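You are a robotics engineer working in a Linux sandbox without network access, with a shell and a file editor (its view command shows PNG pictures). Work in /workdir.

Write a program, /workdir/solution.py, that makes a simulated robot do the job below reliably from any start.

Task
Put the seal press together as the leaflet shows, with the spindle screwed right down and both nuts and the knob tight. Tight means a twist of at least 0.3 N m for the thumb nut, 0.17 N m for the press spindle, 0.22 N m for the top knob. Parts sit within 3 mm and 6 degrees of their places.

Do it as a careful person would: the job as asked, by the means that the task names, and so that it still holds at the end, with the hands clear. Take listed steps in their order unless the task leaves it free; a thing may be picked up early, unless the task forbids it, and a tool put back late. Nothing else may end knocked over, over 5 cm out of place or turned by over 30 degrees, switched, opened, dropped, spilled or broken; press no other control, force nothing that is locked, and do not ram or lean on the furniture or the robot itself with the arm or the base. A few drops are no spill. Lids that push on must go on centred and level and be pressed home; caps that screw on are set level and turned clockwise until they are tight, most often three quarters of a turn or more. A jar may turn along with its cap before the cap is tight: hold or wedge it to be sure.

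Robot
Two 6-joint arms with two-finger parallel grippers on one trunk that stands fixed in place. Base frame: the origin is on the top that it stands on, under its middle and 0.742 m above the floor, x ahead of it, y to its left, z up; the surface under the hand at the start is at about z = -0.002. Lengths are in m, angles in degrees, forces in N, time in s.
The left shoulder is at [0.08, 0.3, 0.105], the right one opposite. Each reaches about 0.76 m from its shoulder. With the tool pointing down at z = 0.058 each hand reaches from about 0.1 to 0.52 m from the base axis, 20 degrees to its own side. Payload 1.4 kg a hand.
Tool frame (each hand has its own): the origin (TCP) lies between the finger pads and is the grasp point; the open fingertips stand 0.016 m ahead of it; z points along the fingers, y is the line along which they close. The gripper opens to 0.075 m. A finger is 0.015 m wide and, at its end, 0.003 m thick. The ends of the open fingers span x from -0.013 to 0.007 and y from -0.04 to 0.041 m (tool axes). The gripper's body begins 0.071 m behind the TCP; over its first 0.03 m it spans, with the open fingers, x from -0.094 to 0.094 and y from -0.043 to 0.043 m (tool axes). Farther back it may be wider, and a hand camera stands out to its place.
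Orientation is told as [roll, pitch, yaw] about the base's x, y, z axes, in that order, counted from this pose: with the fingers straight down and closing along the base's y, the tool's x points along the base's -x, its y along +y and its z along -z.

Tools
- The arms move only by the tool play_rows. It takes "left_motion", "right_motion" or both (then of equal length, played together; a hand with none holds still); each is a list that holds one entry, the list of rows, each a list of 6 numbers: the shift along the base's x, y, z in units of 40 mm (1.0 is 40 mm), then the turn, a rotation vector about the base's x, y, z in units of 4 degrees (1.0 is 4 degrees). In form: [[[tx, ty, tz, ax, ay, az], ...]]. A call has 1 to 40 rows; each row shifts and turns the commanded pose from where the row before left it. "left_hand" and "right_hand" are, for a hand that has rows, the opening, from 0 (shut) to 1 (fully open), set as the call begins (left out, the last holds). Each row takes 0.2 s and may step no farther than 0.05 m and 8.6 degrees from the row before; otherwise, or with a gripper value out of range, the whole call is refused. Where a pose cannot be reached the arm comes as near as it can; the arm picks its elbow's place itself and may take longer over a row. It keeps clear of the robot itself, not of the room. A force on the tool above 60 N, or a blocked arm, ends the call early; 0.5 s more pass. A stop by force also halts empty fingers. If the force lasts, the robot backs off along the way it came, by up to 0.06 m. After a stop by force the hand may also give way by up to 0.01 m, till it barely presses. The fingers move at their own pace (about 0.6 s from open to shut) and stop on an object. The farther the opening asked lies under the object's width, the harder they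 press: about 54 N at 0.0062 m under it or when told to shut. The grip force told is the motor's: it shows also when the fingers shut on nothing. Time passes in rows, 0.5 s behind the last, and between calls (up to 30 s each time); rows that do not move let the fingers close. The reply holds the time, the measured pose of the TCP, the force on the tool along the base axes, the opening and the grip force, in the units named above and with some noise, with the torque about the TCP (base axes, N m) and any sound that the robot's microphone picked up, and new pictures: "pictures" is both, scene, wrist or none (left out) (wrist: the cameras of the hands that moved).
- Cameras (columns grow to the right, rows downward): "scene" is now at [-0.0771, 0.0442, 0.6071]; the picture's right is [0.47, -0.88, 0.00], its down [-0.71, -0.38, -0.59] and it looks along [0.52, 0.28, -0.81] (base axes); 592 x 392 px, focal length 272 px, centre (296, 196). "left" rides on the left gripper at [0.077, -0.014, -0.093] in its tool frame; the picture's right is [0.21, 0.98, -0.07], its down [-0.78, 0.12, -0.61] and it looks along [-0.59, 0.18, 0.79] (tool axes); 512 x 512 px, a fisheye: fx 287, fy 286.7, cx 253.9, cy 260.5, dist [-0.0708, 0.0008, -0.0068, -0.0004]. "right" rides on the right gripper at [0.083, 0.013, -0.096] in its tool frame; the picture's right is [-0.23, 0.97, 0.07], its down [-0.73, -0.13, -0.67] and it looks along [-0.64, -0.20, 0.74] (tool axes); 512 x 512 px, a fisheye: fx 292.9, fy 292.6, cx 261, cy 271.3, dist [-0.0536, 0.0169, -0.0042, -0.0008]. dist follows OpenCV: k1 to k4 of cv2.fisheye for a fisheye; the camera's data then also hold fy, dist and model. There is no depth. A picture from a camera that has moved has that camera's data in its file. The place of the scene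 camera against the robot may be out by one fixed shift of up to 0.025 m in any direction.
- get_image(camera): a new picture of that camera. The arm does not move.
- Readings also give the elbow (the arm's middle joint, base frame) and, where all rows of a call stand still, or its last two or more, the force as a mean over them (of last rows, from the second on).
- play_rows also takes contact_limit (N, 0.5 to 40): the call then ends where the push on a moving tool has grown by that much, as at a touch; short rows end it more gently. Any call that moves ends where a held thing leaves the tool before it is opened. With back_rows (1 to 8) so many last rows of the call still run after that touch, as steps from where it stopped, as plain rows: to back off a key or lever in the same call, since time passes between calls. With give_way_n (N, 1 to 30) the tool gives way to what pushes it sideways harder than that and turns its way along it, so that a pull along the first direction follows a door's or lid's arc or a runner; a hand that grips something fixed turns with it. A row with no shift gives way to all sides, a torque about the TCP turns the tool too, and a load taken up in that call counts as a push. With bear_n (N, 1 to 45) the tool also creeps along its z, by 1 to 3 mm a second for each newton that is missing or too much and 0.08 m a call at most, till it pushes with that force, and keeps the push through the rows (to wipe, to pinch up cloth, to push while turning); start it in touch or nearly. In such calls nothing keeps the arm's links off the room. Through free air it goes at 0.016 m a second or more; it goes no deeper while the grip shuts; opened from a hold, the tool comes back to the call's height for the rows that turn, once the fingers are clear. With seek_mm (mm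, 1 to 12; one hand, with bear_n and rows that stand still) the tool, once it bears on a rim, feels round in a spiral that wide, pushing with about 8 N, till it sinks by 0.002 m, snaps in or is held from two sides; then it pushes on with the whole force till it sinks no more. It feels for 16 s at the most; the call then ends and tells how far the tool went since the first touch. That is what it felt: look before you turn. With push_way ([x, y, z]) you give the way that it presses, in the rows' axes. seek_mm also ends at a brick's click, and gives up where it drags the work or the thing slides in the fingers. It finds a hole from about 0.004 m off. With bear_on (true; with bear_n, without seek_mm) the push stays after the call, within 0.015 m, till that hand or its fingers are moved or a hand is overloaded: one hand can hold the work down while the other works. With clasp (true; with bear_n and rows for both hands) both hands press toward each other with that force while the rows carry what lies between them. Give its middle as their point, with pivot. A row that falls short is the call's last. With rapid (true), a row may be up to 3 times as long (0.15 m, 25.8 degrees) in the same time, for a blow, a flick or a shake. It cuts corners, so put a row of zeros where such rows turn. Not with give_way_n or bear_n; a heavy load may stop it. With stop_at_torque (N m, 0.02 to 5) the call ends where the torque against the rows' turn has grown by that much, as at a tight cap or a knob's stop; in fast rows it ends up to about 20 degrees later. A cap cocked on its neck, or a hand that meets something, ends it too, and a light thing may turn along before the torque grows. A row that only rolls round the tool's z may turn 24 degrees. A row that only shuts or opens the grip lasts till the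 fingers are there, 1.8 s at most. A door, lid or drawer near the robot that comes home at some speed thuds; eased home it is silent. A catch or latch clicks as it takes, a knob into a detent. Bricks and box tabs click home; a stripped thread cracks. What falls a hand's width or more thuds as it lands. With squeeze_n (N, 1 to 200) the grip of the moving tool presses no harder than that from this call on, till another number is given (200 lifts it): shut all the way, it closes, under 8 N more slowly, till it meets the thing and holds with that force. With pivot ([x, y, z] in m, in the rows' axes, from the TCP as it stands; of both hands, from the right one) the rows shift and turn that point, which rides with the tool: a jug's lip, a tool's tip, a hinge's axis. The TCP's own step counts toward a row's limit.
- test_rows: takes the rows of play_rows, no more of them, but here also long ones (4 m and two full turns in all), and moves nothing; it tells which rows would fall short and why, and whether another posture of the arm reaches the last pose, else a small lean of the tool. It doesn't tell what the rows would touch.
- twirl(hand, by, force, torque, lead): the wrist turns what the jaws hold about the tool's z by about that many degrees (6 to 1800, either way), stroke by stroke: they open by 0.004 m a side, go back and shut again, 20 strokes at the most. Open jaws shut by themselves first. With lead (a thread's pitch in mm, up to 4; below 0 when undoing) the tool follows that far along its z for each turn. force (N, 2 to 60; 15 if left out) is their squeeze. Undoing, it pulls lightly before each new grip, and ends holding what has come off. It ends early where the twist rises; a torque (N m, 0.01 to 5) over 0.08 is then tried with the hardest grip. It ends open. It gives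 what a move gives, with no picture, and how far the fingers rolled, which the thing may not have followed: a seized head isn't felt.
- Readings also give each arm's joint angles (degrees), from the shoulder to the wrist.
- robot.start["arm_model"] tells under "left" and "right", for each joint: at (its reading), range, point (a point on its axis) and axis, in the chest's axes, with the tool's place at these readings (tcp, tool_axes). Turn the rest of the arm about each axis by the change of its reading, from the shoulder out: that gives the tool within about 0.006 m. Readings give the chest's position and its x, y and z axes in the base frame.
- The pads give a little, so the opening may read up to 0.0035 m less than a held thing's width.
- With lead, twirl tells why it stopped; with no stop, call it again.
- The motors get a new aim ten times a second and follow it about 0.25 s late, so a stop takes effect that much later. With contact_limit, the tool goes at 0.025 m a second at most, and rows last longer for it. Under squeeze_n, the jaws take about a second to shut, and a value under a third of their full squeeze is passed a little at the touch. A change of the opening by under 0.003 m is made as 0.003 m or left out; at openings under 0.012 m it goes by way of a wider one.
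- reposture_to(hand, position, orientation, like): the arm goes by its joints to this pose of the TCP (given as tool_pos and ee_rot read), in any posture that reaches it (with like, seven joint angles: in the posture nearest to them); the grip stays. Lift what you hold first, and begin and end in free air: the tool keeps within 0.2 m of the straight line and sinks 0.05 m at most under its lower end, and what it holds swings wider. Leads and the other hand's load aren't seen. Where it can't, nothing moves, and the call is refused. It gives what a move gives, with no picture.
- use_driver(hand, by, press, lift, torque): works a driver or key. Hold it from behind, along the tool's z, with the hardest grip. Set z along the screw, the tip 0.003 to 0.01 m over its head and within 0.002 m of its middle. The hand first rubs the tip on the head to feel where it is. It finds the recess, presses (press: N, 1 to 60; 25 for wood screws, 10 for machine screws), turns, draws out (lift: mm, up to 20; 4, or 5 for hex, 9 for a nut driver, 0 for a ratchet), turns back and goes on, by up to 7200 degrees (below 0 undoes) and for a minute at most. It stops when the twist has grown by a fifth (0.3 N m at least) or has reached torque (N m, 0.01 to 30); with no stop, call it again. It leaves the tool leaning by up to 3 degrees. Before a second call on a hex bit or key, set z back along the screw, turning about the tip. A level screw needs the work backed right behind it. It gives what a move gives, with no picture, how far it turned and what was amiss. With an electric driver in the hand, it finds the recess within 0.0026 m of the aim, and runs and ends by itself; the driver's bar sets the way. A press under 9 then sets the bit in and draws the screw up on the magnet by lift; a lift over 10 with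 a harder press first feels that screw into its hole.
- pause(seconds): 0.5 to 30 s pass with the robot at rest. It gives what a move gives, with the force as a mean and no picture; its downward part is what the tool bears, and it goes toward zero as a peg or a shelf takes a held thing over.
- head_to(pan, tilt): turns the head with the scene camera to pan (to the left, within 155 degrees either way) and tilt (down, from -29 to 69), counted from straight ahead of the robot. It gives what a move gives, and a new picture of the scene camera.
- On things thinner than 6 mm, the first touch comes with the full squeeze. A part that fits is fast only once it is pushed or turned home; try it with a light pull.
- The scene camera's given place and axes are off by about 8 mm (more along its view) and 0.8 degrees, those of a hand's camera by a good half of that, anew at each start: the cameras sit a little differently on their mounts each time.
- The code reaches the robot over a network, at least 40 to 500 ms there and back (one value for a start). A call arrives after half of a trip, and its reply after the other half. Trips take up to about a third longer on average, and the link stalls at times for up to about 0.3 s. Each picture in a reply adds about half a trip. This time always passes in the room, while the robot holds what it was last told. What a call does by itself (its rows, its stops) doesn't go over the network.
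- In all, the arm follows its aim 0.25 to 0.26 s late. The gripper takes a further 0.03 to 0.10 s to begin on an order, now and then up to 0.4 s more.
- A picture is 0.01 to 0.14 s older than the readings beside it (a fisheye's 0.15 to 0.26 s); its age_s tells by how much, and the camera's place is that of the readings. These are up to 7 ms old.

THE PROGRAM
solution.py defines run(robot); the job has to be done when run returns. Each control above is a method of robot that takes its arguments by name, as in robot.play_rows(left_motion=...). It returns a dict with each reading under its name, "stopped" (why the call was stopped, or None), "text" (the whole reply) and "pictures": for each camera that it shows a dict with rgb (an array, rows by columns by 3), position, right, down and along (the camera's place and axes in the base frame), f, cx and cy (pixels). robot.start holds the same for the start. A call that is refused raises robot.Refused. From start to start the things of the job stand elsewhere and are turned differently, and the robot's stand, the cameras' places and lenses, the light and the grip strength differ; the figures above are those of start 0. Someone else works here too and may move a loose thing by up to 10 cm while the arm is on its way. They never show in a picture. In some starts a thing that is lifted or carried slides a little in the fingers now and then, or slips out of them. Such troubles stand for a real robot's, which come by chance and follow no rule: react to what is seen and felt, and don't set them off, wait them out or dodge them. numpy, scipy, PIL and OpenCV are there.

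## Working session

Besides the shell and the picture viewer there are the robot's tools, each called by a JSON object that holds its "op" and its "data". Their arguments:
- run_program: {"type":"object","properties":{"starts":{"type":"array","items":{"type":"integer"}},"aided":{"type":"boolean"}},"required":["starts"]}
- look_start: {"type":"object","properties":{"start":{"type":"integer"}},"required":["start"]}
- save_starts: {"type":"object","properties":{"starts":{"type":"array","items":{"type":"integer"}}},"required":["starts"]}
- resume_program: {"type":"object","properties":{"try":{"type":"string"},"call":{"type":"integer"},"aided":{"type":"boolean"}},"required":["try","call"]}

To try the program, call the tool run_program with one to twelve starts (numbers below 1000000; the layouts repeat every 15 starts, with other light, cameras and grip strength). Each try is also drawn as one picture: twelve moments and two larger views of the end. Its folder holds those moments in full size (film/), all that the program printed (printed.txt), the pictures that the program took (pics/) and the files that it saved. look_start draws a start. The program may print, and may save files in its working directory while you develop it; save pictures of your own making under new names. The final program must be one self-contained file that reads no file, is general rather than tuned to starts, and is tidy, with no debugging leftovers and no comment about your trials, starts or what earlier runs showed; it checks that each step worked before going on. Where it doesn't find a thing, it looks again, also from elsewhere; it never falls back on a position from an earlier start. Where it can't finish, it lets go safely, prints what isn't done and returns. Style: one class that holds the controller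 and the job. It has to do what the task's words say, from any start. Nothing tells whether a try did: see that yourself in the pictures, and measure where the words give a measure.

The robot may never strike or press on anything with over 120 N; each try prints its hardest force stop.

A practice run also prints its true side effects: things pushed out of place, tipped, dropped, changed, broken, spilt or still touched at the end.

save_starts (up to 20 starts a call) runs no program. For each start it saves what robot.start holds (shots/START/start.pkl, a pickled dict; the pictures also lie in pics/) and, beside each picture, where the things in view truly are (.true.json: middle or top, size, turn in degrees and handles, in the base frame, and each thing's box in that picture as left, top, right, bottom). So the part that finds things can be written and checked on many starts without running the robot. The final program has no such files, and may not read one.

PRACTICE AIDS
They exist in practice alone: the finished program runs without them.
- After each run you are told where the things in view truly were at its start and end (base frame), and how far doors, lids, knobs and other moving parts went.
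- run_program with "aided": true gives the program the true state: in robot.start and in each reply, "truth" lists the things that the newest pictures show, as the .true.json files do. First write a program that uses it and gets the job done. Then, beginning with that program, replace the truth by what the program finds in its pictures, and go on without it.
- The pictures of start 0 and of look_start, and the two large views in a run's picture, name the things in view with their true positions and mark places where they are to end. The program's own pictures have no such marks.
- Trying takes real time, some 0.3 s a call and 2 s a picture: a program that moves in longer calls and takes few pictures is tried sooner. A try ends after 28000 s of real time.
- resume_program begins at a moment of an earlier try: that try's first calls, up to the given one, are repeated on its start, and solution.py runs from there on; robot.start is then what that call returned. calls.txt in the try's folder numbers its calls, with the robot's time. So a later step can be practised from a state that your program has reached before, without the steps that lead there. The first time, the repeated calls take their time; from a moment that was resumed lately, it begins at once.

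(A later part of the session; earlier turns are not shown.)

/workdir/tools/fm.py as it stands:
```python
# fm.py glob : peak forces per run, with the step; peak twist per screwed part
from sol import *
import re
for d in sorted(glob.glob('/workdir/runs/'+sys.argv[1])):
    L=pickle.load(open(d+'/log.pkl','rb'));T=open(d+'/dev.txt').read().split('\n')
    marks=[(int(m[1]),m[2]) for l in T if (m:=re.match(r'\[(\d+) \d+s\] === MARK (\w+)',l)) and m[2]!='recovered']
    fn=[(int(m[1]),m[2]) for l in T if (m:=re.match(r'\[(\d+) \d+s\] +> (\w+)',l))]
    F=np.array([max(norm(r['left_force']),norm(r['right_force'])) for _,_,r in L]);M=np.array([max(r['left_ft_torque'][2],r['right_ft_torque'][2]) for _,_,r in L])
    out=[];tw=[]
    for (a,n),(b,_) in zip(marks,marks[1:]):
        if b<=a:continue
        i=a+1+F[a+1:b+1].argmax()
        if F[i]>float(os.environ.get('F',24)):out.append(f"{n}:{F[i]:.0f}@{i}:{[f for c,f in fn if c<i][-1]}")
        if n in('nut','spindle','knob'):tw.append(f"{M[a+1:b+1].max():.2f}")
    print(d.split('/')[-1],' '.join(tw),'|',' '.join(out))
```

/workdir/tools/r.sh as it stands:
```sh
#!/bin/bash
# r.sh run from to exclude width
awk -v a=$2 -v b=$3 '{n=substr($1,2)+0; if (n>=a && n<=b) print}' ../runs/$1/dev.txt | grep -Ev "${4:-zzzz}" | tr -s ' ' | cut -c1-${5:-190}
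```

```bash
cd /workdir/tools && export OMP_NUM_THREADS=1 OPENBLAS_NUM_THREADS=1; python3 fm.py '048*' | cut -c1-220; grep MARK ../runs/048_start146/dev.txt | cut -c1-50 | tr '\n' ' '; echo; grep -E "MARK|TROUBLE" ../runs/048_start149/dev.txt | cut -c1-130; grep -h "TEXT" ../runs/048*/dev.txt | sed 's/.*(row [0-9]*: //; s/;.*//' | cut -c1-80 | sort | uniq -c | sort -rn | head
```

```text
048_start137 0.83 0.77 0.73 0.62 | 
048_start138 0.98 0.83 0.97 0.72 | 
048_start140 0.83 0.92 0.93 0.71 | 
048_start141 0.67 0.90 0.85 0.72 | 
048_start142 0.84 0.87 1.23 0.73 | 
048_start143 0.67 0.78 0.89 0.65 | 
048_start144 0.81 0.83 0.81 0.79 | 
048_start145 0.88 0.87 0.59 0.70 | 
048_start146 0.80 0.78 1.33 0.70 | 
048_start147 0.83 0.76 0.73 0.78 | 
048_start148 0.56 0.63 0.81 0.68 | 
048_start149 0.94 0.92 0.96 0.72 | 
[13 38s] === MARK die cpu 16 wall 72 [93 135s] === MARK sleeve cpu 26 wall 204 [159 221s] === MARK sleeve cpu 36 wall 318 [248 341s] === MARK plate cpu 47 wall 459 [409 521s] === MARK bridge cpu 55 wall 640 [452 590s] === MARK nut cpu 62 wall 740 [533 771s] === MARK nut cpu 70 wall 929 [721 1074s] === MARK spindle cpu 85 wall 1252 [996 1478s] === MARK flyarm cpu 103 wall 1761 [1103 1601s] === MARK knob cpu 112 wall 1890 [1318 1927s] === MARK end cpu 123 wall 2307 
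[13 36s] === MARK die cpu 15 wall 63
[27 68s] !!! TROUBLE the left arm stopped in row 15 (left hand): the held thing left the tool; the commanded pose is now the measu
[33 74s] === MARK recovered cpu 25 wall 140
[82 147s] === MARK sleeve cpu 38 wall 238
[169 247s] === MARK sleeve cpu 49 wall 351
[183 277s] !!! TROUBLE the left arm stopped in row 7 (left hand): the held thing left the tool; the commanded pose is now the meas
[189 282s] === MARK recovered cpu 55 wall 389
[203 308s] !!! TROUBLE the fingers met something at the sleeve @ fit>take>seize>reach_for
[209 314s] === MARK recovered cpu 64 wall 421
[221 333s] !!! TROUBLE the fingers met something at the sleeve @ fit>take>seize>reach_for
[226 338s] === MARK recovered cpu 69 wall 448
[291 419s] !!! TROUBLE the fingers met something at the sleeve @ fit>take>seize>reach_for
[297 424s] === MARK recovered cpu 79 wall 531
[375 527s] === MARK plate cpu 87 wall 662
[519 686s] === MARK bridge cpu 98 wall 821
[533 710s] !!! TROUBLE the left arm stopped in row 5 (left hand): the held thing left the tool; the commanded pose is now the meas
[539 716s] === MARK recovered cpu 103 wall 851
[581 814s] === MARK nut cpu 150 wall 989
[710 1032s] === MARK nut cpu 159 wall 1226
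[792 1212s] === MARK spindle cpu 167 wall 1425
[831 1273s] !!! TROUBLE the spindle is not in the fingers @ fit>take>sight_load>check_grip
[837 1278s] === MARK recovered cpu 178 wall 1498
[933 1481s] === MARK flyarm cpu 193 wall 1744
[1083 1648s] === MARK knob cpu 204 wall 1924
[1166 1834s] === MARK end cpu 212 wall 2161
     20 the arm would meet the robot's body
      2 the arm can't take that pose from this posture
      1 [27 68s]  TEXT ['heard: thud']
```

```bash
cd /workdir/tools && ./r.sh 048_start149 189 320 "see (base|die|plate|bridge|nut|fly|knob|block|cand|spindle)|> |< (lower|sink|settle)" 200 | head -50; echo; ./r.sh 048_start146 740 996 "see (base|die|sleeve|plate|bridge|nut|fly|knob|block|cand)|> |< (lower|sink|settle)" 180 | head -60
```

```text
[189 282s] === MARK recovered cpu 55 wall 389
[189 282s] < height_on_seat None w 11.9 F [1.7 -3.6 2.0] M [-0.03 -0.09 -0.02] tcp [188.9 -36.9 199.5] [0.2 -0.099 0.005] yaw 46.0 tilt 90
[191 286s] see sleeve OK sc 0.94 sh 1.00 len 156 d 0.24 chi 0 [-0.4 -0.1 0.4 0.4 0.3 -0.1] err [2.2 -0.4 1.8] true [0.265 0.111 0.033] yaw 86.0 tilt 0
[191 286s] FOUND sleeve True face 90 sc 0.86 col 0.51 len 149 chi 1 [199. -96. 9.] err [4.8 -2.4 3.7] true [0.2 -0.099 0.005] yaw 46.0 tilt 90
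[193 292s] see sleeve OK sc 0.99 sh 0.48 len 63 d 0.28 chi 0 [-0.3 0.1 -0.1 0. 0.1 0.1] err [2.1 -0.3 1.9] true [0.265 0.111 0.033] yaw 86.0 tilt 0
[193 292s] FOUND sleeve True face 90 sc 0.86 col 0.53 len 202 chi 0 [199. -96. 9.] err [5.1 -2.1 3.9] true [0.2 -0.099 0.005] yaw 46.0 tilt 90
[193 292s] < locate None w 74.5 F [0.9 -3.7 1.0] M [0.06 -0.04 -0.03] tcp [200.7 -96.5 98.5] [0.2 -0.099 0.005] yaw 46.0 tilt 90
[193 292s] < make_ready [-5.7 0. 32.7] w 74.5 F [0.9 -3.7 1.0] M [0.06 -0.04 -0.03] tcp [200.7 -96.5 98.5] [0.2 -0.099 0.005] yaw 46.0 tilt 90
[196 301s] see sleeve OK sc 0.87 sh 1.00 len 271 d 0.17 chi 2 [-2.1 1.3 1.4 -0.1 -0. 0.1] err [4.3 -2.1 4.7] true [0.2 -0.099 0.005] yaw 46.0 tilt 90
[197 303s] TEXT ["left hand out of reach approached as far as the arm can: row 4 (row 4: the arm would meet the robot's body; short by 0.004 m and 2.0 degrees)"]
[198 304s] see sleeve OK sc 0.88 sh 1.00 len 272 d 0.17 chi 1 [-0.5 1.3 1.9 0. -0.1 0.1] err [3.2 -2.2 4.8] true [0.2 -0.099 0.005] yaw 46.0 tilt 90
[199 305s] TEXT ["left hand out of reach approached as far as the arm can: row 1 (row 1: the arm would meet the robot's body; short by 0.005 m and 2.0 degrees)"]
[200 306s] see sleeve OK sc 0.87 sh 1.00 len 272 d 0.17 chi 0 [-0.2 0.1 1.1 -0.2 -0.1 0.1] err [2.8 -1.9 4.9] true [0.2 -0.099 0.005] yaw 46.0 tilt 90
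[201 307s] TEXT ["left hand out of reach approached as far as the arm can: row 2 (row 2: the arm would meet the robot's body; short by 0.005 m and 0.0 degrees)"]
[202 308s] TEXT ["left hand out of reach approached as far as the arm can: row 1 (row 1: the arm would meet the robot's body; short by 0.007 m and 0.0 degrees)"]
[203 308s] TEXT ["left hand out of reach approached as far as the arm can: row 1 (row 1: the arm would meet the robot's body; short by 0.005 m and 0.0 degrees)"]
[203 308s] !!! TROUBLE the fingers met something at the sleeve @ fit>take>seize>reach_for
[209 314s] === MARK recovered cpu 64 wall 421
[209 314s] < height_on_seat None w 50.5 F [0.2 -0.2 -2.2] M [-0.03 0.01 -0.03] tcp [184.2 -85.4 84.4] [0.2 -0.099 0.005] yaw 46.0 tilt 90
[211 317s] FOUND sleeve True face 90 sc 0.88 col 0.53 len 193 chi 0 [200. -96. 9.] err [5.3 -2. 4.] true [0.2 -0.099 0.005] yaw 46.0 tilt 90
[211 317s] < locate None w 74.5 F [-1.6 4.9 -2.5] M [-0.02 -0.07 0.02] tcp [198.7 -94.3 100.4] [0.2 -0.099 0.005] yaw 46.0 tilt 90
[211 317s] < make_ready [-5.7 -0. 32.7] w 74.5 F [-1.6 4.9 -2.5] M [-0.02 -0.07 0.02] tcp [198.7 -94.3 100.4] [0.2 -0.099 0.005] yaw 46.0 tilt 90
[212 324s] TEXT ["left hand out of reach approached as far as the arm can: row 7 (row 7: the arm would meet the robot's body; short by 0.005 m and 3.0 degrees)"]
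[215 328s] see sleeve OK sc 0.84 sh 1.00 len 264 d 0.17 chi 2 [-1.8 0.7 1.8 -0.7 -0.1 0.1] err [4.6 -1.8 4.7] true [0.2 -0.099 0.005] yaw 46.0 tilt 90
[216 329s] TEXT ["left hand out of reach approached as far as the arm can: row 1 (row 1: the arm would meet the robot's body; short by 0.005 m and 1.0 degrees)"]
[217 330s] see sleeve OK sc 0.85 sh 1.00 len 265 d 0.17 chi 0 [-0.3 -0. 1.5 -0.3 -0.2 0.] err [4.2 -1.4 4.8] true [0.2 -0.099 0.005] yaw 46.0 tilt 90
[218 331s] TEXT ["left hand out of reach approached as far as the arm can: row 2 (row 2: the arm would meet the robot's body; short by 0.005 m and 0.0 degrees)"]
[219 332s] TEXT ["left hand out of reach approached as far as the arm can: row 1 (row 1: the arm would meet the robot's body; short by 0.006 m and 0.0 degrees)"]
[220 332s] TEXT ["left hand out of reach approached as far as the arm can: row 1 (row 1: the arm would meet the robot's body; short by 0.005 m and 0.0 degrees)"]
[221 333s] !!! TROUBLE the fingers met something at the sleeve @ fit>take>seize>reach_for
[226 338s] === MARK recovered cpu 69 wall 448
[226 338s] < height_on_seat None w 50.5 F [0.1 -0.9 -2.9] M [-0.05 0.07 -0.02] tcp [182.1 -78.7 81.2] [0.2 -0.099 0.005] yaw 46.0 tilt 90
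[228 341s] FOUND sleeve True face 90 sc 0.89 col 0.51 len 194 chi 0 [200. -96. 9.] err [5.4 -2. 4.] true [0.2 -0.099 0.005] yaw 46.0 tilt 90
[228 341s] < locate None w 74.5 F [-2.0 5.7 -1.3] M [-0.03 -0.01 0.06] tcp [199.4 -93.7 99.7] [0.2 -0.099 0.005] yaw 46.0 tilt 90
[228 341s] < staging (left,[-5. -0. 25.],[88.4 -97.9 9.1]) w 74.5 F [-2.0 5.7 -1.3] M [-0.03 -0.01 0.06] tcp [199.4 -93.7 99.7] [0.2 -0.099 0.005] yaw 46.0 tilt 90
[230 347s] see sleeve OK sc 0.87 sh 1.00 len 225 d 0.21 chi 0 [0.8 0.3 -0.3 0.1 -0.4 0.4] err [5.4 -2.2 3.8] true [0.2 -0.099 0.005] yaw 46.0 tilt 90
[233 352s] see sleeve OK sc 0.89 sh 1.00 len 282 d 0.17 chi 0 [0.6 -0.1 0.8 -0.2 -0.3 -0.] err [5. -1.8 3.6] true [0.2 -0.099 0.005] yaw 46.0 tilt 90
[235 354s] see sleeve OK sc 0.89 sh 1.00 len 300 d 0.16 chi 0 [0.1 0.2 0.3 -0.2 -0.2 -0.] err [4.7 -1.8 3.6] true [0.2 -0.099 0.005] yaw 46.0 tilt 90
[239 359s] < seize None w 23.0 F [-1.8 1.4 -1.0] M [0.01 -0.05 0.03] tcp [198.6 -96.9 12.5] part [-249.3 -131.5 12.6] tilt [-5.9 57.] yaw 105.5 [0.2 -0.1 0.005] yaw 47.0 tilt 90
[241 361s] see sleeve held OK sc 0.97 sh 0.52 len 177 d 0.14 chi 0 [-0.7 0. 0.3 -0.1 -0.2 0.] err [4.6 -1.5 4.1] true [0.201 -0.101 0.039] yaw 47.0 tilt 90
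[241 361s] < take None w 23.0 F [-0.4 1.4 -2.1] M [-0.03 -0.04 0.0] tcp [200.2 -97.7 46.7] part [-248.6 -133.3 47.] tilt [-6. 57.] yaw 93.1 [0.201 -0.101 0.039] yaw 47.0 tilt 90
[243 368s] < hover None w 23.0 F [-0.1 1.6 0.2] M [0.0 0.03 0.03] tcp [88.1 -73.3 20.3] part [-334.2 -34. 21.] tilt [38.6 42.3] yaw -155.3 [0.085 -0.076 0.012] yaw -1.0 tilt 90
[250 374s] < let_go None w 34.8 F [0.2 -0.3 -1.3] M [-0.04 0.08 0.0] tcp [88.7 -72. 51.5]
[250 374s] < put_down None w 34.8 F [0.2 -0.3 -1.3] M [-0.04 0.08 0.0] tcp [88.7 -72. 51.5]
[252 377s] FOUND sleeve True face 90 sc 0.91 col 0.50 len 230 chi 1 [89. -72. 10.] err [4.2 -3.9 4.8] true [0.085 -0.076 0.005] yaw -1.0 tilt 90
[252 377s] < locate None w 74.8 F [-0.2 -3.7 1.2] M [0.04 -0.02 -0.03] tcp [92. -73.3 99.4] [0.085 -0.076 0.005] yaw -1.0 tilt 90
[252 377s] < make_ready [-5.7 0. 32.7] w 74.8 F [-0.2 -3.7 1.2] M [0.04 -0.02 -0.03] tcp [92. -73.3 99.4] [0.085 -0.076 0.005] yaw -1.0 tilt 90
[280 409s] TEXT ["left hand out of reach approached as far as the arm can: row 2 (row 2: the arm would meet the robot's body; short by 0.005 m and 0.0 degrees)"]
[281 409s] TEXT ["left hand out of reach approached as far as the arm can: row 1 (row 1: the arm would meet the robot's body; short by 0.004 m and 0.0 degrees)"]
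[282 410s] TEXT ["left hand out of reach approached as far as the arm can: row 1 (row 1: the arm would meet the robot's body; short by 0.006 m and 2.0 degrees)"]

[740 1100s] < seize None w 31.5 F [-1.5 -0.9 2.5] M [0.02 0.01 0.02] tcp [603.3 -141.1 24.6] part [-174.3 -127.7 18.2] tilt [-33.7 -46.2] yaw 54.3 [0.596 -0.142 0.016] yaw -32.0 ti
[742 1103s] see spindle held OK sc 0.79 sh 0.78 len 339 d 0.08 chi 9 [-0.3 1.2 -2.6 1.3 0.4 0.4] err [0.7 0.7 2.1] true [0.581 -0.145 0.041] yaw 2.0 tilt 92
[742 1103s] < take None w 31.5 F [-0.7 -0.3 -5.1] M [-0.04 -0.06 0.03] tcp [589.1 -142.9 50.8] part [-164.1 -116.8 43.7] tilt [-34.1 -45.9] yaw 52.6 [0.581 -0.145 0.041] yaw 2.0 ti
[789 1154s] < hover None w 31.5 F [-0.8 0.1 -1.6] M [0.09 0.12 0.04] tcp [390.5 -354.9 36.1] part [-151.1 100.7 27.1] tilt [-37.9 43.] yaw -26.6 [0.39 -0.35 0.028] yaw 99.0 tilt 89
[798 1162s] < let_go None w 43.5 F [0.0 0.1 -2.5] M [0.06 0.01 0.02] tcp [392.1 -358.9 64.3]
[798 1162s] < put_down None w 43.5 F [0.0 0.1 -2.5] M [0.06 0.01 0.02] tcp [392.1 -358.9 64.3]
[800 1167s] FOUND spindle True face 90 sc 0.71 col 0.52 len 309 chi 3 [388. -358. 17.] err [0.3 2.3 0.3] true [0.388 -0.352 0.016] yaw -175.0 tilt 90
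[800 1167s] < locate None w 75.0 F [-5.0 1.2 -2.0] M [-0.07 0.07 0.0] tcp [393.3 -355.9 109.2] [0.388 -0.352 0.016] yaw -175.0 tilt 90
[800 1167s] < make_ready [-4. 0. 45.5] w 75.0 F [-5.0 1.2 -2.0] M [-0.07 0.07 0.0] tcp [393.3 -355.9 109.2] [0.388 -0.352 0.016] yaw -175.0 tilt 90
[803 1177s] see spindle OK sc 0.63 sh 1.00 len 419 d 0.16 chi 9 [6. -2.8 1.4 -1.2 -1.4 -0.2] err [-0.8 1. -0.9] true [0.388 -0.352 0.016] yaw -175.0 tilt 90
[805 1180s] see spindle OK sc 0.68 sh 1.00 len 439 d 0.15 chi 5 [3.4 -1.3 0.1 -1.5 -0.8 -0.] err [-0.9 0.7 -1.8] true [0.388 -0.352 0.016] yaw -175.0 tilt 90
[809 1184s] < seize None w 31.5 F [3.8 -3.9 0.7] M [-0.1 0.05 -0.01] tcp [388. -359.7 18.4] part [-150.6 105.7 12.7] tilt [-39. 41.9] yaw 137.3 [0.389 -0.35 0.016] yaw -171.0 tilt 
[811 1186s] see spindle held OK sc 0.78 sh 0.78 len 366 d 0.13 chi 10 [-0.9 0.2 -1.9 0.5 1.4 -0.] err [-1.4 0.5 -1.2] true [0.391 -0.369 0.043] yaw 179.0 tilt 89
[811 1186s] < take None w 31.5 F [-1.3 -0.1 -3.9] M [-0.06 -0.07 -0.07] tcp [390. -378.4 45.9] part [-162.9 117.1 38.6] tilt [-39. 41.9] yaw 147.3 [0.391 -0.369 0.043] yaw 179.0 ti
[814 1196s] see spindle held OK sc 0.75 sh 0.77 len 358 d 0.13 chi 2 [-0.7 -0. -0.3 0.1 1.1 0.1] err [3.7 0.6 -1.1] true [0.339 -0.132 0.158] yaw -152.0 tilt 2
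[814 1196s] < bring [-0. 0.1 78.7] w 31.5 F [-0.1 0.5 -1.3] M [-0.07 0.07 -0.02] tcp [339.1 -132.7 167.] part [-1.6 -1.4 118.1] tilt [0.1 -0.1] yaw -119.8 [0.339 -0.132 0.158] yaw 
[816 1199s] see spindle held OK sc 0.77 sh 0.77 len 357 d 0.12 chi 3 [-1.6 0.3 -0.3 0.3 1.4 0.] err [2.9 0.4 -0.8] true [0.338 -0.131 0.149] yaw -152.0 tilt 1
[818 1202s] see spindle held OK sc 0.76 sh 0.77 len 354 d 0.13 chi 0 [0.5 -0.3 0.2 -0.2 0.1 0.1] err [2.9 0.9 -1.1] true [0.339 -0.133 0.15] yaw -152.0 tilt 1
[820 1206s] < hover None w 31.5 F [0.3 1.4 -0.1] M [-0.02 0.04 -0.06] tcp [337.3 -132.6 159.2] part [-0.2 -0.6 110.5] tilt [-0. 0.2] yaw -119.8 [0.337 -0.132 0.149] yaw -152.0 tilt
[825 1210s] < pass_gate [-0. 0.1 78.7] w 31.5 F [0.1 0.3 -0.7] M [-0.05 0.06 -0.02] tcp [337. -132.1 149.6] part [0.4 -0.6 101.3] tilt [-0.1 0.1] yaw -119.5 [0.338 -0.132 0.14] yaw
[831 1215s] < push_home None w 31.5 F [-4.6 0.3 9.6] M [-0.38 0.79 -0.07] tcp [337.3 -132.5 137.4] part [-0.2 -0.7 89.5] tilt [-0. 0.3] yaw -119.6 [0.338 -0.132 0.128] yaw -151.0 t
[833 1218s] < let_go None w 43.5 F [-0.9 0.0 -3.0] M [0.02 -0.06 -0.04] tcp [349. -125.7 182.4]
[833 1218s] < set_on None w 43.5 F [-0.9 0.0 -3.0] M [0.02 -0.06 -0.04] tcp [349. -125.7 182.4] [0.338 -0.132 0.128] yaw -151.0 tilt 0
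[835 1221s] see spindle OK sc 0.77 sh 1.00 len 321 d 0.18 chi 3 [-0.7 -0.9 1.9 -0.1 -0.5 4.6] err [2.3 -0.5 -1.5] true [0.338 -0.132 0.128] yaw -151.0 tilt 0
[837 1225s] see spindle OK sc 0.76 sh 1.00 len 323 d 0.18 chi 18 [-1.2 -0.1 9.6 0.8 0.8 3.2] err [2.8 1. -3.6] true [0.338 -0.132 0.128] yaw -151.0 tilt 0
[839 1232s] see spindle OK sc 0.82 sh 1.00 len 284 d 0.20 chi 2 [-0.2 0.9 2.4 0.5 -0.7 4.3] err [2.3 0.5 -1.] true [0.338 -0.132 0.128] yaw -151.0 tilt 0
[839 1232s] < height_on_seat 0.0134 w 74.5 F [2.7 1.0 2.9] M [-0.09 0.03 0.01] tcp [299.4 -157.9 186.8] [0.338 -0.132 0.128] yaw -151.0 tilt 0
[855 1274s] STOPPED play_rows stopped in row 4 (right hand): the torque grew by the amount asked; the commanded pose is now the measured one
[873 1292s] < tighten (-0.8727,False) w 44.7 F [0.9 0.0 -0.3] M [-0.03 0.03 0.03] tcp [339.4 -129.7 128.7] [0.338 -0.132 0.125] yaw 3.0 tilt 0
[876 1303s] STOPPED play_rows stopped in row 21 (right hand): the torque grew by the amount asked; the commanded pose is now the measured one
[894 1321s] < tighten (-0.8727,False) w 44.7 F [4.3 2.7 1.2] M [-0.07 0.01 0.0] tcp [340.3 -132.5 129.] [0.338 -0.132 0.123] yaw 84.0 tilt 0
[897 1327s] STOPPED play_rows stopped in row 3 (right hand): the torque grew by the amount asked; the commanded pose is now the measured one
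[915 1345s] < tighten (-0.8727,False) w 44.7 F [4.6 2.0 1.4] M [0.03 0.05 0.07] tcp [340. -130.7 127.3] [0.338 -0.132 0.123] yaw 10.0 tilt 0
[918 1354s] STOPPED play_rows stopped in row 12 (right hand): the torque grew by the amount asked; the commanded pose is now the measured one
[936 1370s] < tighten (-0.8727,False) w 44.7 F [3.5 1.5 1.1] M [0.02 0.03 0.05] tcp [340.8 -130.5 128.6] [0.338 -0.132 0.122] yaw -164.0 tilt 0
[955 1431s] STOPPED play_rows stopped in row 4 (right hand): the torque grew by the amount asked; the commanded pose is now the measured one
[973 1448s] < tighten (-0.8727,False) w 44.7 F [4.9 2.4 1.7] M [0.03 0.09 0.03] tcp [340.1 -131.7 127.6] [0.338 -0.132 0.116] yaw -124.0 tilt 0
[976 1457s] STOPPED play_rows stopped in row 10 (right hand): the torque grew by the amount asked; the commanded pose is now the measured one
[993 1472s] < tighten (-0.7854,True) w 44.7 F [3.6 1.2 0.0] M [0.03 0.09 0.04] tcp [338.8 -128.3 128.5] [0.338 -0.132 0.115] yaw 86.0 tilt 0
[994 1474s] < screw_down None w 44.7 F [1.4 1.3 -0.4] M [-0.05 -0.01 0.04] tcp [340.1 -127.6 162.5] [0.338 -0.132 0.115] yaw 86.0 tilt 0
[996 1478s] see spindle OK sc 0.73 sh 1.00 len 302 d 0.19 chi 1 [-0.6 0.3 0.8 -0.1 -0.1 0.2] err [2.7 -0.3 -1.3] true [0.338 -0.132 0.115] yaw 86.0 tilt 0
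[996 1478s] < height_on_seat 0.0006 w 74.7 F [-1.2 -0.6 1.2] M [-0.02 0.06 -0.04] tcp [337.6 -131.1 185.2] [0.338 -0.132 0.115] yaw 86.0 tilt 0
[996 1478s] === MARK flyarm cpu 103 wall 1761
[996 1478s] k 1.0346 table [0.65] base [340.31 -131.77 -0.05] 139.06
[996 1478s] right off [0.03 -0.16 -0.34 -1.21 -2.02 4.93] shift [-6.37 2.85 -1.95] give [0.01 0.02 0.32 1.14] play [-0.01 0.01 0.02 0.04 0.04 0. ] mount [6.03 -2.34 2.5 0.97 -0.02 
[996 1478s] < height_on_seat None w 74.7 F [-1.2 -0.6 1.2] M [-0.02 0.06 -0.04] tcp [337.6 -131.1 185.2] [0.468 -0.057 0.014] yaw 168.0 tilt 0
```

```bash
cd /workdir && grep "see die" runs/048_start149/dev.txt | tail -1 | cut -c1-200; cat src/10_geometry.py; sed -n 1,36p src/20_shapes.py; cat src/35_detect.py
```

```text
[943 1501s] see die no sc 0.95 sh 1.00 len 6 d 0.29 chi -1 [-0.2 0.3 0.1 -0. -0.1 -0.] err [2.4 -0.5 1.7] true [0.31 0.152 0.019] yaw -134.0 tilt 180
"""Puts the seal press together: counter die, sleeves, die plate, bridge, nuts, spindle, fly arm, knob.

Every thing is a few convex solids whose outline is fitted to the pictures. All fits feed one Kalman filter, which
estimates the arms' errors, the cameras' mounts, the size of the kit and the places of the things. The arm nearer to
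the base does the fitting; the other one only fetches what lies out of its reach. The arms are soft, so touch is read
mainly from how far the hand stays behind its aim. Lengths are in m and angles in radians unless told otherwise.
"""
from contextlib import suppress
from itertools import product
from types import SimpleNamespace as Record

import cv2
import numpy as np
from scipy.spatial import ConvexHull
from scipy.spatial.transform import Rotation

MM = 1e-3
DEG = np.pi / 180
HANDS = ("left", "right")
X, Y, Z = np.eye(3)


# ---------------------------------------------------------------- poses and cameras

def pose(rotation=np.eye(3), position=(0, 0, 0)):
    """Homogeneous transforms; like the other helpers here it also takes stacks."""
    rotation, position = np.asarray(rotation, float), np.asarray(position, float)
    result = np.zeros(np.broadcast_shapes(rotation.shape[:-2], position.shape[:-1]) + (4, 4))
    result[..., :3, :3], result[..., :3, 3], result[..., 3, 3] = rotation, position, 1
    return result


def shift(x=0, y=0, z=0):
    return pose(position=np.stack(np.broadcast_arrays(x, y, z), -1))


def turn(axis, angle=1.0):
    vectors = np.asarray(angle, float)[..., None] * axis
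    return pose(Rotation.from_rotvec(vectors.reshape(-1, 3)).as_matrix().reshape(vectors.shape + (3,)))


def inverse(frame):
    back = np.swapaxes(frame[..., :3, :3], -1, -2)
    return pose(back, -(back @ frame[..., :3, 3:])[..., 0])


def carry(frame, points):
    """Points given in a frame, in the axes in which that frame is given."""
    origin = frame[:3, 3] if frame.ndim == 2 else frame[..., None, :3, 3]
    return np.asarray(points, float) @ np.swapaxes(frame[..., :3, :3], -1, -2) + origin


def nudge(frame, step):
    return frame @ pose(position=step[..., :3]) @ turn(step[..., 3:])


def gap(first, second):
    """The step, in the first frame's axes, that nudges it onto the second."""
    change = inverse(first) @ second
    return np.concatenate([change[..., :3, 3], Rotation.from_matrix(change[..., :3, :3]).as_rotvec()], -1)


def norm(vectors):
    return np.sqrt((np.asarray(vectors) ** 2).sum(-1))


def unit(vectors):
    return vectors / (norm(vectors)[..., None] + 1e-15)


def heading(vector):
    return np.arctan2(vector[..., 1], vector[..., 0])


def wrap(angle, period=2 * np.pi):
    return (angle + period / 2) % period - period / 2


def rescaled(frame, factor):
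    return pose(frame[..., :3, :3], frame[..., :3, 3] * factor)


DOWN = turn(Y, np.pi)


def lens_gain(picture, angle):
    return np.polyval([*picture["dist"][::-1], 1], np.minimum(angle ** 2, 1.7))


def project(picture, points):
    """Pixels of points that are given in the camera's axes."""
    if picture.get("model") == "fisheye":
        radius = norm(points[..., :2]) + 1e-12
        angle = np.arctan2(radius, points[..., 2])
        gain = angle * lens_gain(picture, angle) / radius
    else:
        gain = 1 / np.maximum(points[..., 2], 0.02)
    focus = np.array([picture["f"], picture.get("fy", picture["f"])])
    return points[..., :2] * gain[..., None] * focus + [picture["cx"] - 0.5, picture["cy"] - 0.5]


def sight_lines(picture, pixels):
    """The ways, in the camera's axes, in which pixels look."""
    focus = np.array([picture["f"], picture.get("fy", picture["f"])])
    flat = (np.asarray(pixels, float) - [picture["cx"] - 0.5, picture["cy"] - 0.5]) / focus
    angle = np.arctan(norm(flat))
    if picture.get("model") == "fisheye":
        for _ in range(8):
            angle = norm(flat) / lens_gain(picture, angle)
    return np.concatenate([unit(flat) * np.sin(angle)[..., None], np.cos(angle)[..., None]], -1)


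def told_camera(picture):
    axes = np.array([picture["right"], picture["down"], picture["along"]]).T
    return pose(Rotation.from_matrix(axes).as_matrix(), picture["position"])


def told_tool(reply, hand):
    spin = Rotation.from_euler("xyz", reply[hand + "_ee_rot"], degrees=True)
    return pose(spin.as_matrix(), reply[hand + "_tool_pos"]) @ DOWN


def sample(image, pixels):
    pixels = np.asarray(pixels, np.float32)
    return cv2.remap(image, pixels[..., 0], pixels[..., 1], cv2.INTER_LINEAR, borderMode=cv2.BORDER_REPLICATE)


# ---------------------------------------------------------------- shapes (in mm, for a kit of size 1)

def solid(paint, corners, spacing=2.2):
    """A convex solid with its faces' planes and with points strung along its edges."""
    corners = np.asarray(corners, float) * MM
    hull = ConvexHull(corners, qhull_options="Qt C-1e-9")
    planes, face = np.unique(hull.equations.round(7), axis=0, return_inverse=True)
    face = face.ravel()
    marks = []
    for (index, triangle), side in product(enumerate(hull.simplices), range(3)):
        faces = face[index], face[hull.neighbors[index, side]]
        if faces[0] < faces[1]:
            start, end = corners[np.delete(triangle, side)]
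            count = int(norm(end - start) / (spacing * MM)) + 1
            run = (end - start) / count
            marks += [[*(start + run * (step + 0.5)), *run, *faces] for step in range(count)]
    marks = np.array(marks)
    middle = corners.mean(0)
    return Record(paint=paint, corners=corners, middle=middle, radius=norm(corners - middle).max(), planes=planes,
                  points=marks[:, :3], runs=marks[:, 3:6], faces=marks[:, 6:].astype(int))


def lathe(paint, profile, x=0, y=0, sides=24):
    angles = np.arange(sides) * 2 * np.pi / sides
    gain = 3 / (2 + np.cos(np.pi / sides))
    return solid(paint, [[x + gain * r * np.cos(a), y + gain * r * np.sin(a), z] for r, z in profile for a in angles])


def disc(paint, radius, z, x=0, y=0, sides=24):
    return lathe(paint, [(radius, z - 0.05), (radius, z + 0.05)], x, y, sides)


def box(paint, length, width, low, high, x=0, y=0, spacing=2.2):
    return solid(paint, list(product((x - length / 2, x + length / 2), (y - width / 2, y + width / 2), (low, high))),


# ---------------------------------------------------------------- colours

PAINTS = {  # logarithms of red to green, of green to blue and of brightness to the table's: their means and spreads
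    "black": ((0.12, 0.05, -1.8), (0.2, 0.22, 0.75)), "hole": ((0.7, 0.1, -2), (1.5, 0.8, 0.9)),
    "green": ((-0.3, 0.24, -1.7), (0.25, 0.24, 0.7)), "brass": ((0.55, 1.25, -0.8), (0.3, 0.5, 0.75)),
    "copper": ((1.17, 0.75, -1.15), (0.32, 0.42, 0.7)), "red": ((1.6, 0.1, -1.15), (0.45, 0.45, 0.7)),
    "steel": ((0.1, 0.05, -0.5), (0.22, 0.25, 0.9)), "square": ((0.08, 0, -0.35), (0.22, 0.25, 0.9)),
    "thread": ((0.08, 0, -0.1), (0.22, 0.25, 0.9)), "polish": ((0.17, 0, 0), (0.3, 0.3, 0.7)),
    "wood": ((0.5, 0.85, -0.6), (0.22, 0.45, 0.7)),
}


def tints(light, ground):
    """The colours as PAINTS gives them; half of the table's own tint is taken for the camera's cast."""
    light = light / np.sqrt(ground * ground.mean(-1, keepdims=True))
    red, green, blue = np.moveaxis(np.log(light + 0.03 + 0.03 * light.mean(-1, keepdims=True)), -1, 0)
    return np.stack([red - green, green - blue, (red + green + blue) / 3], -1)


def paint_maps(picture, table, span):
    """How much each pixel looks like each paint (and unlike the table within span pixels of it), and like a rim."""
    filled = np.where(table[..., None], picture["rgb"], np.median(picture["rgb"][table > 0], 0).astype(np.uint8))
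    ground = (cv2.medianBlur(filled, 2 * min(int(span), 120) + 1) / np.float32(160)) ** 2.2 + 1e-3
    tint, width = tints(picture["light"], ground), max(int(span / 40), 1) * 2 + 1
    plain = np.exp(-norm((tint - tints(ground, ground)) / np.float32([0.25, 0.3, 0.6])) ** 2)
    rough = np.clip(norm(cv2.morphologyEx(tint, cv2.MORPH_GRADIENT, np.ones((width, width)))) / 0.6 - 0.1, 0.05, 1)
    odd = {"polish": 1 - 0.4 * plain, "steel": rough, "thread": rough, "square": rough}
    return {"rim": rough, **{paint: odd.get(paint, 1 - 0.9 * plain) * np.exp(-norm((tint - mean) / spread) ** 2 / 6)
                             for paint, (mean, spread) in zip(PAINTS, np.float32(list(PAINTS.values())))}}


def top_points(shape, reach, count):
    """For each paint and for the rim, some points that show it from above within that reach of the origin."""
    grid = np.stack(np.meshgrid(np.arange(-114, 115, 2), np.arange(-48, 49, 2), 0), -1)[:, :, 0] * MM
    ways = unit(grid.reshape(-1, 3) - 10 * Z)
    depth, which = cast(shape, 10 * Z, ways)
    rim = cv2.erode(np.uint8(which >= 0).reshape(grid.shape[:2]), np.ones((3, 3))).ravel() == 0
    near = np.random.default_rng(0).permutation(np.flatnonzero((which >= 0) & (norm(grid).ravel() < reach)))
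    points, paints = 10 * Z + ways[near] * depth[near, None], np.array([part.paint for part in shape])[which[near]]
    groups = {"rim": rim[near], **{paint: paints == paint for paint in np.unique(paints)}}
    return {paint: points[group][:count] for paint, group in groups.items() if group.any()}


def paint_shares(picture, maps, probes, frames):
    """How well each paint bears out each of these poses (in the camera's axes)."""
    return np.array([sample(maps[paint], project(picture, carry(frames, points))).mean(1)
                     for paint, points in probes.items()])


def leaflet_face(across, up):
    """Points of a leaflet of width 1, from the middle of its front edge."""
    return np.stack([across, 0.36 * up, 0.015 + 0.617 * up], -1)


def find_leaflet(picture, frame):
    """Pose and width of the leaflet, a sheet with print up to its edges that stands behind that frame and faces it."""
    tone = np.log(picture["light"] + 0.02)
    paper = cv2.morphologyEx(tone, cv2.MORPH_CLOSE, np.ones((7, 7)))
    ink = np.float32((paper - tone).mean(2) > 0.15) * picture["free"]
    ink = np.minimum(4 * cv2.GaussianBlur(ink, (0, 0), 4), 1)
    run = np.linspace(-0.47, 0.47, 12)
    rim = np.vstack([np.c_[run, 0 * run + side][:, ::order] for side in (-0.5, 0.5) for order in (1, -1)])
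    marks = leaflet_face(*np.vstack([rim * scale + [0, 0.5] for scale in (0.5, 0.8, 1.15, 0.985, 1.015)]).T)
    random, span = np.random.default_rng(0), np.array([0.3, 0.12, 15 * DEG, 0.07])
    guesses = random.uniform(-1, 1, (10000, 4))
    for spread in 0.15 * 0.8 ** np.arange(12):
        x, y, spin, width = ([0, 0.24, 0, 0.42] + span * guesses.clip(-1, 1)).T
        poses = shift(x, y) @ turn(Z, spin)
        pixels = project(picture, carry(frame @ poses, marks * width[:, None, None]))
        inks, tones = sample(ink, pixels).reshape(-1, 5, len(rim)), sample(paper, pixels).reshape(-1, 5, len(rim), 3)
        edge = np.minimum(norm(tones[:, 3] - tones[:, 4]), 1) ** 0.5 * sample(picture["free"], pixels[:, -len(rim):])
        order = np.argsort(-(inks[:, 0] + inks[:, 1] - inks[:, 2] + 2 * edge).mean(1))[:100]
        guesses = np.vstack([guesses[order], guesses[order.repeat(20)] + spread * random.normal(size=(2000, 4))])
    return poses[order[0]], width[order[0]]
```

View /workdir/runs/048_start149/film.png

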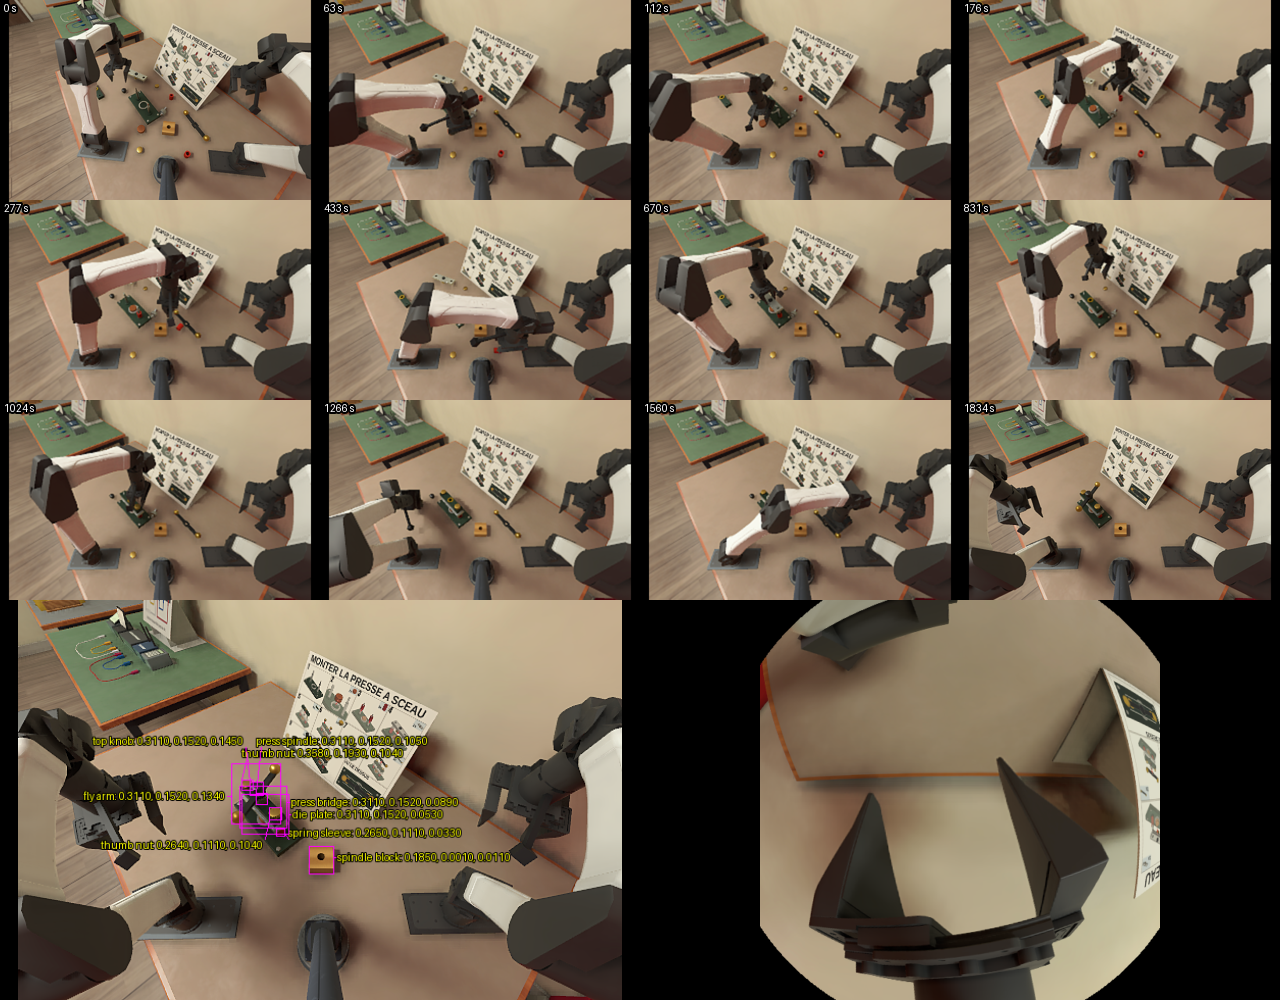

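```bash
cd /workdir/tools && for r in ../runs/0[234]*; do [ -f $r/dev.txt ] && { n=$(grep -E "(see|FOUND) die" $r/dev.txt | grep -cE "tilt 1[0-9][0-9]"); m=$(grep -E "(see|FOUND) die" $r/dev.txt | grep -cE "tilt [6-9][0-9]"); [ $n -gt 0 -o $m -gt 0 ] && echo "$(basename $r) $n $m"; }; done; ./r.sh 048_start149 13 84 "see (base|sleeve|plate|bridge|nut|fly|knob|block|cand|spindle)|> |< (lower|sink|settle)" 200 | grep -E "die|TROUBLE" | head -40
```

```text
036_start86 0 5
048_start144 18 12
048_start149 12 0
[13 36s] see die OK sc 0.85 sh 1.00 len 140 d 0.27 chi 0 [0. -0.1 0.6 0.9 -0.4 -4.6] err [1.2 -3. 1.3] true [0.171 0.14 0.003] yaw -99.0 tilt 0
[13 36s] === MARK die cpu 15 wall 63
[15 41s] FOUND die True face 0 sc 0.98 col 0.87 len 181 chi 1 [172. 137. 12.] err [1. -3. 2.4] true [0.171 0.14 0.003] yaw -99.0 tilt 0
[18 54s] see die OK sc 0.98 sh 1.00 len 242 d 0.16 chi 1 [-0.4 -0.3 2.1 -0.2 -0.2 -0.9] err [0.9 -3.1 3.2] true [0.171 0.14 0.003] yaw -99.0 tilt 0
[20 57s] see die OK sc 0.97 sh 1.00 len 248 d 0.16 chi 0 [-0.1 0.1 0.9 -0.4 -0.2 -0.3] err [0.9 -3.1 3.5] true [0.171 0.14 0.003] yaw -99.0 tilt 0
[26 64s] see die held OK sc 0.97 sh 0.72 len 201 d 0.14 chi 1 [-0.1 0.5 1. -0.8 -0.5 -0.] err [2. -2.7 3.9] true [0.17 0.139 0.038] yaw -99.0 tilt 0
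[27 68s] !!! TROUBLE the left arm stopped in row 15 (left hand): the held thing left the tool; the commanded pose is now the measured one @ fit>bring>travel>glide
[41 92s] FOUND die True face 0 sc 0.90 col 0.69 len 171 chi 7 [230. 200. 10.]
[43 100s] FOUND die True face 0 sc 0.87 col 0.76 len 184 chi 0 [229. 199. 12.]
[46 108s] see die OK sc 0.88 sh 1.00 len 236 d 0.17 chi 0 [-0.4 -0.8 0.6 -0.3 0.1 -0.3]
[48 111s] see die OK sc 0.93 sh 1.00 len 248 d 0.16 chi 0 [-0.3 0. 0.1 -0.3 -0.1 0.1]
[54 118s] see die held OK sc 0.93 sh 0.73 len 200 d 0.14 chi 0 [0.2 -0. 0.1 -0.2 -0.7 0.] err [0.6 -0.4 3.5] true [0.229 0.199 0.037] yaw -122.0 tilt 180
[56 120s] see die held OK sc 0.95 sh 0.71 len 197 d 0.14 chi 0 [0.2 0. -0.1 0.2 -0.4 -0.] err [1.6 -0.7 2.7] true [0.314 0.153 0.037] yaw -134.0 tilt 180
[58 123s] see die held OK sc 0.88 sh 0.71 len 197 d 0.14 chi 0 [-0. -0.1 -0. -0. 0.2 -0.] err [1.1 0.3 1.8] true [0.311 0.15 0.027] yaw -133.0 tilt 180
[60 126s] see die held OK sc 0.87 sh 0.71 len 197 d 0.14 chi 0 [-0. -0. -0.1 -0.1 0.2 0.] err [1.2 -0.6 1.9] true [0.311 0.151 0.027] yaw -133.0 tilt 179
[82 147s] see die OK sc 0.93 sh 1.00 len 132 d 0.19 chi 1 [-1.4 0.5 1.3 0.1 -0.5 0.] err [2.3 0.3 1.3] true [0.31 0.152 0.019] yaw -134.0 tilt 180
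```

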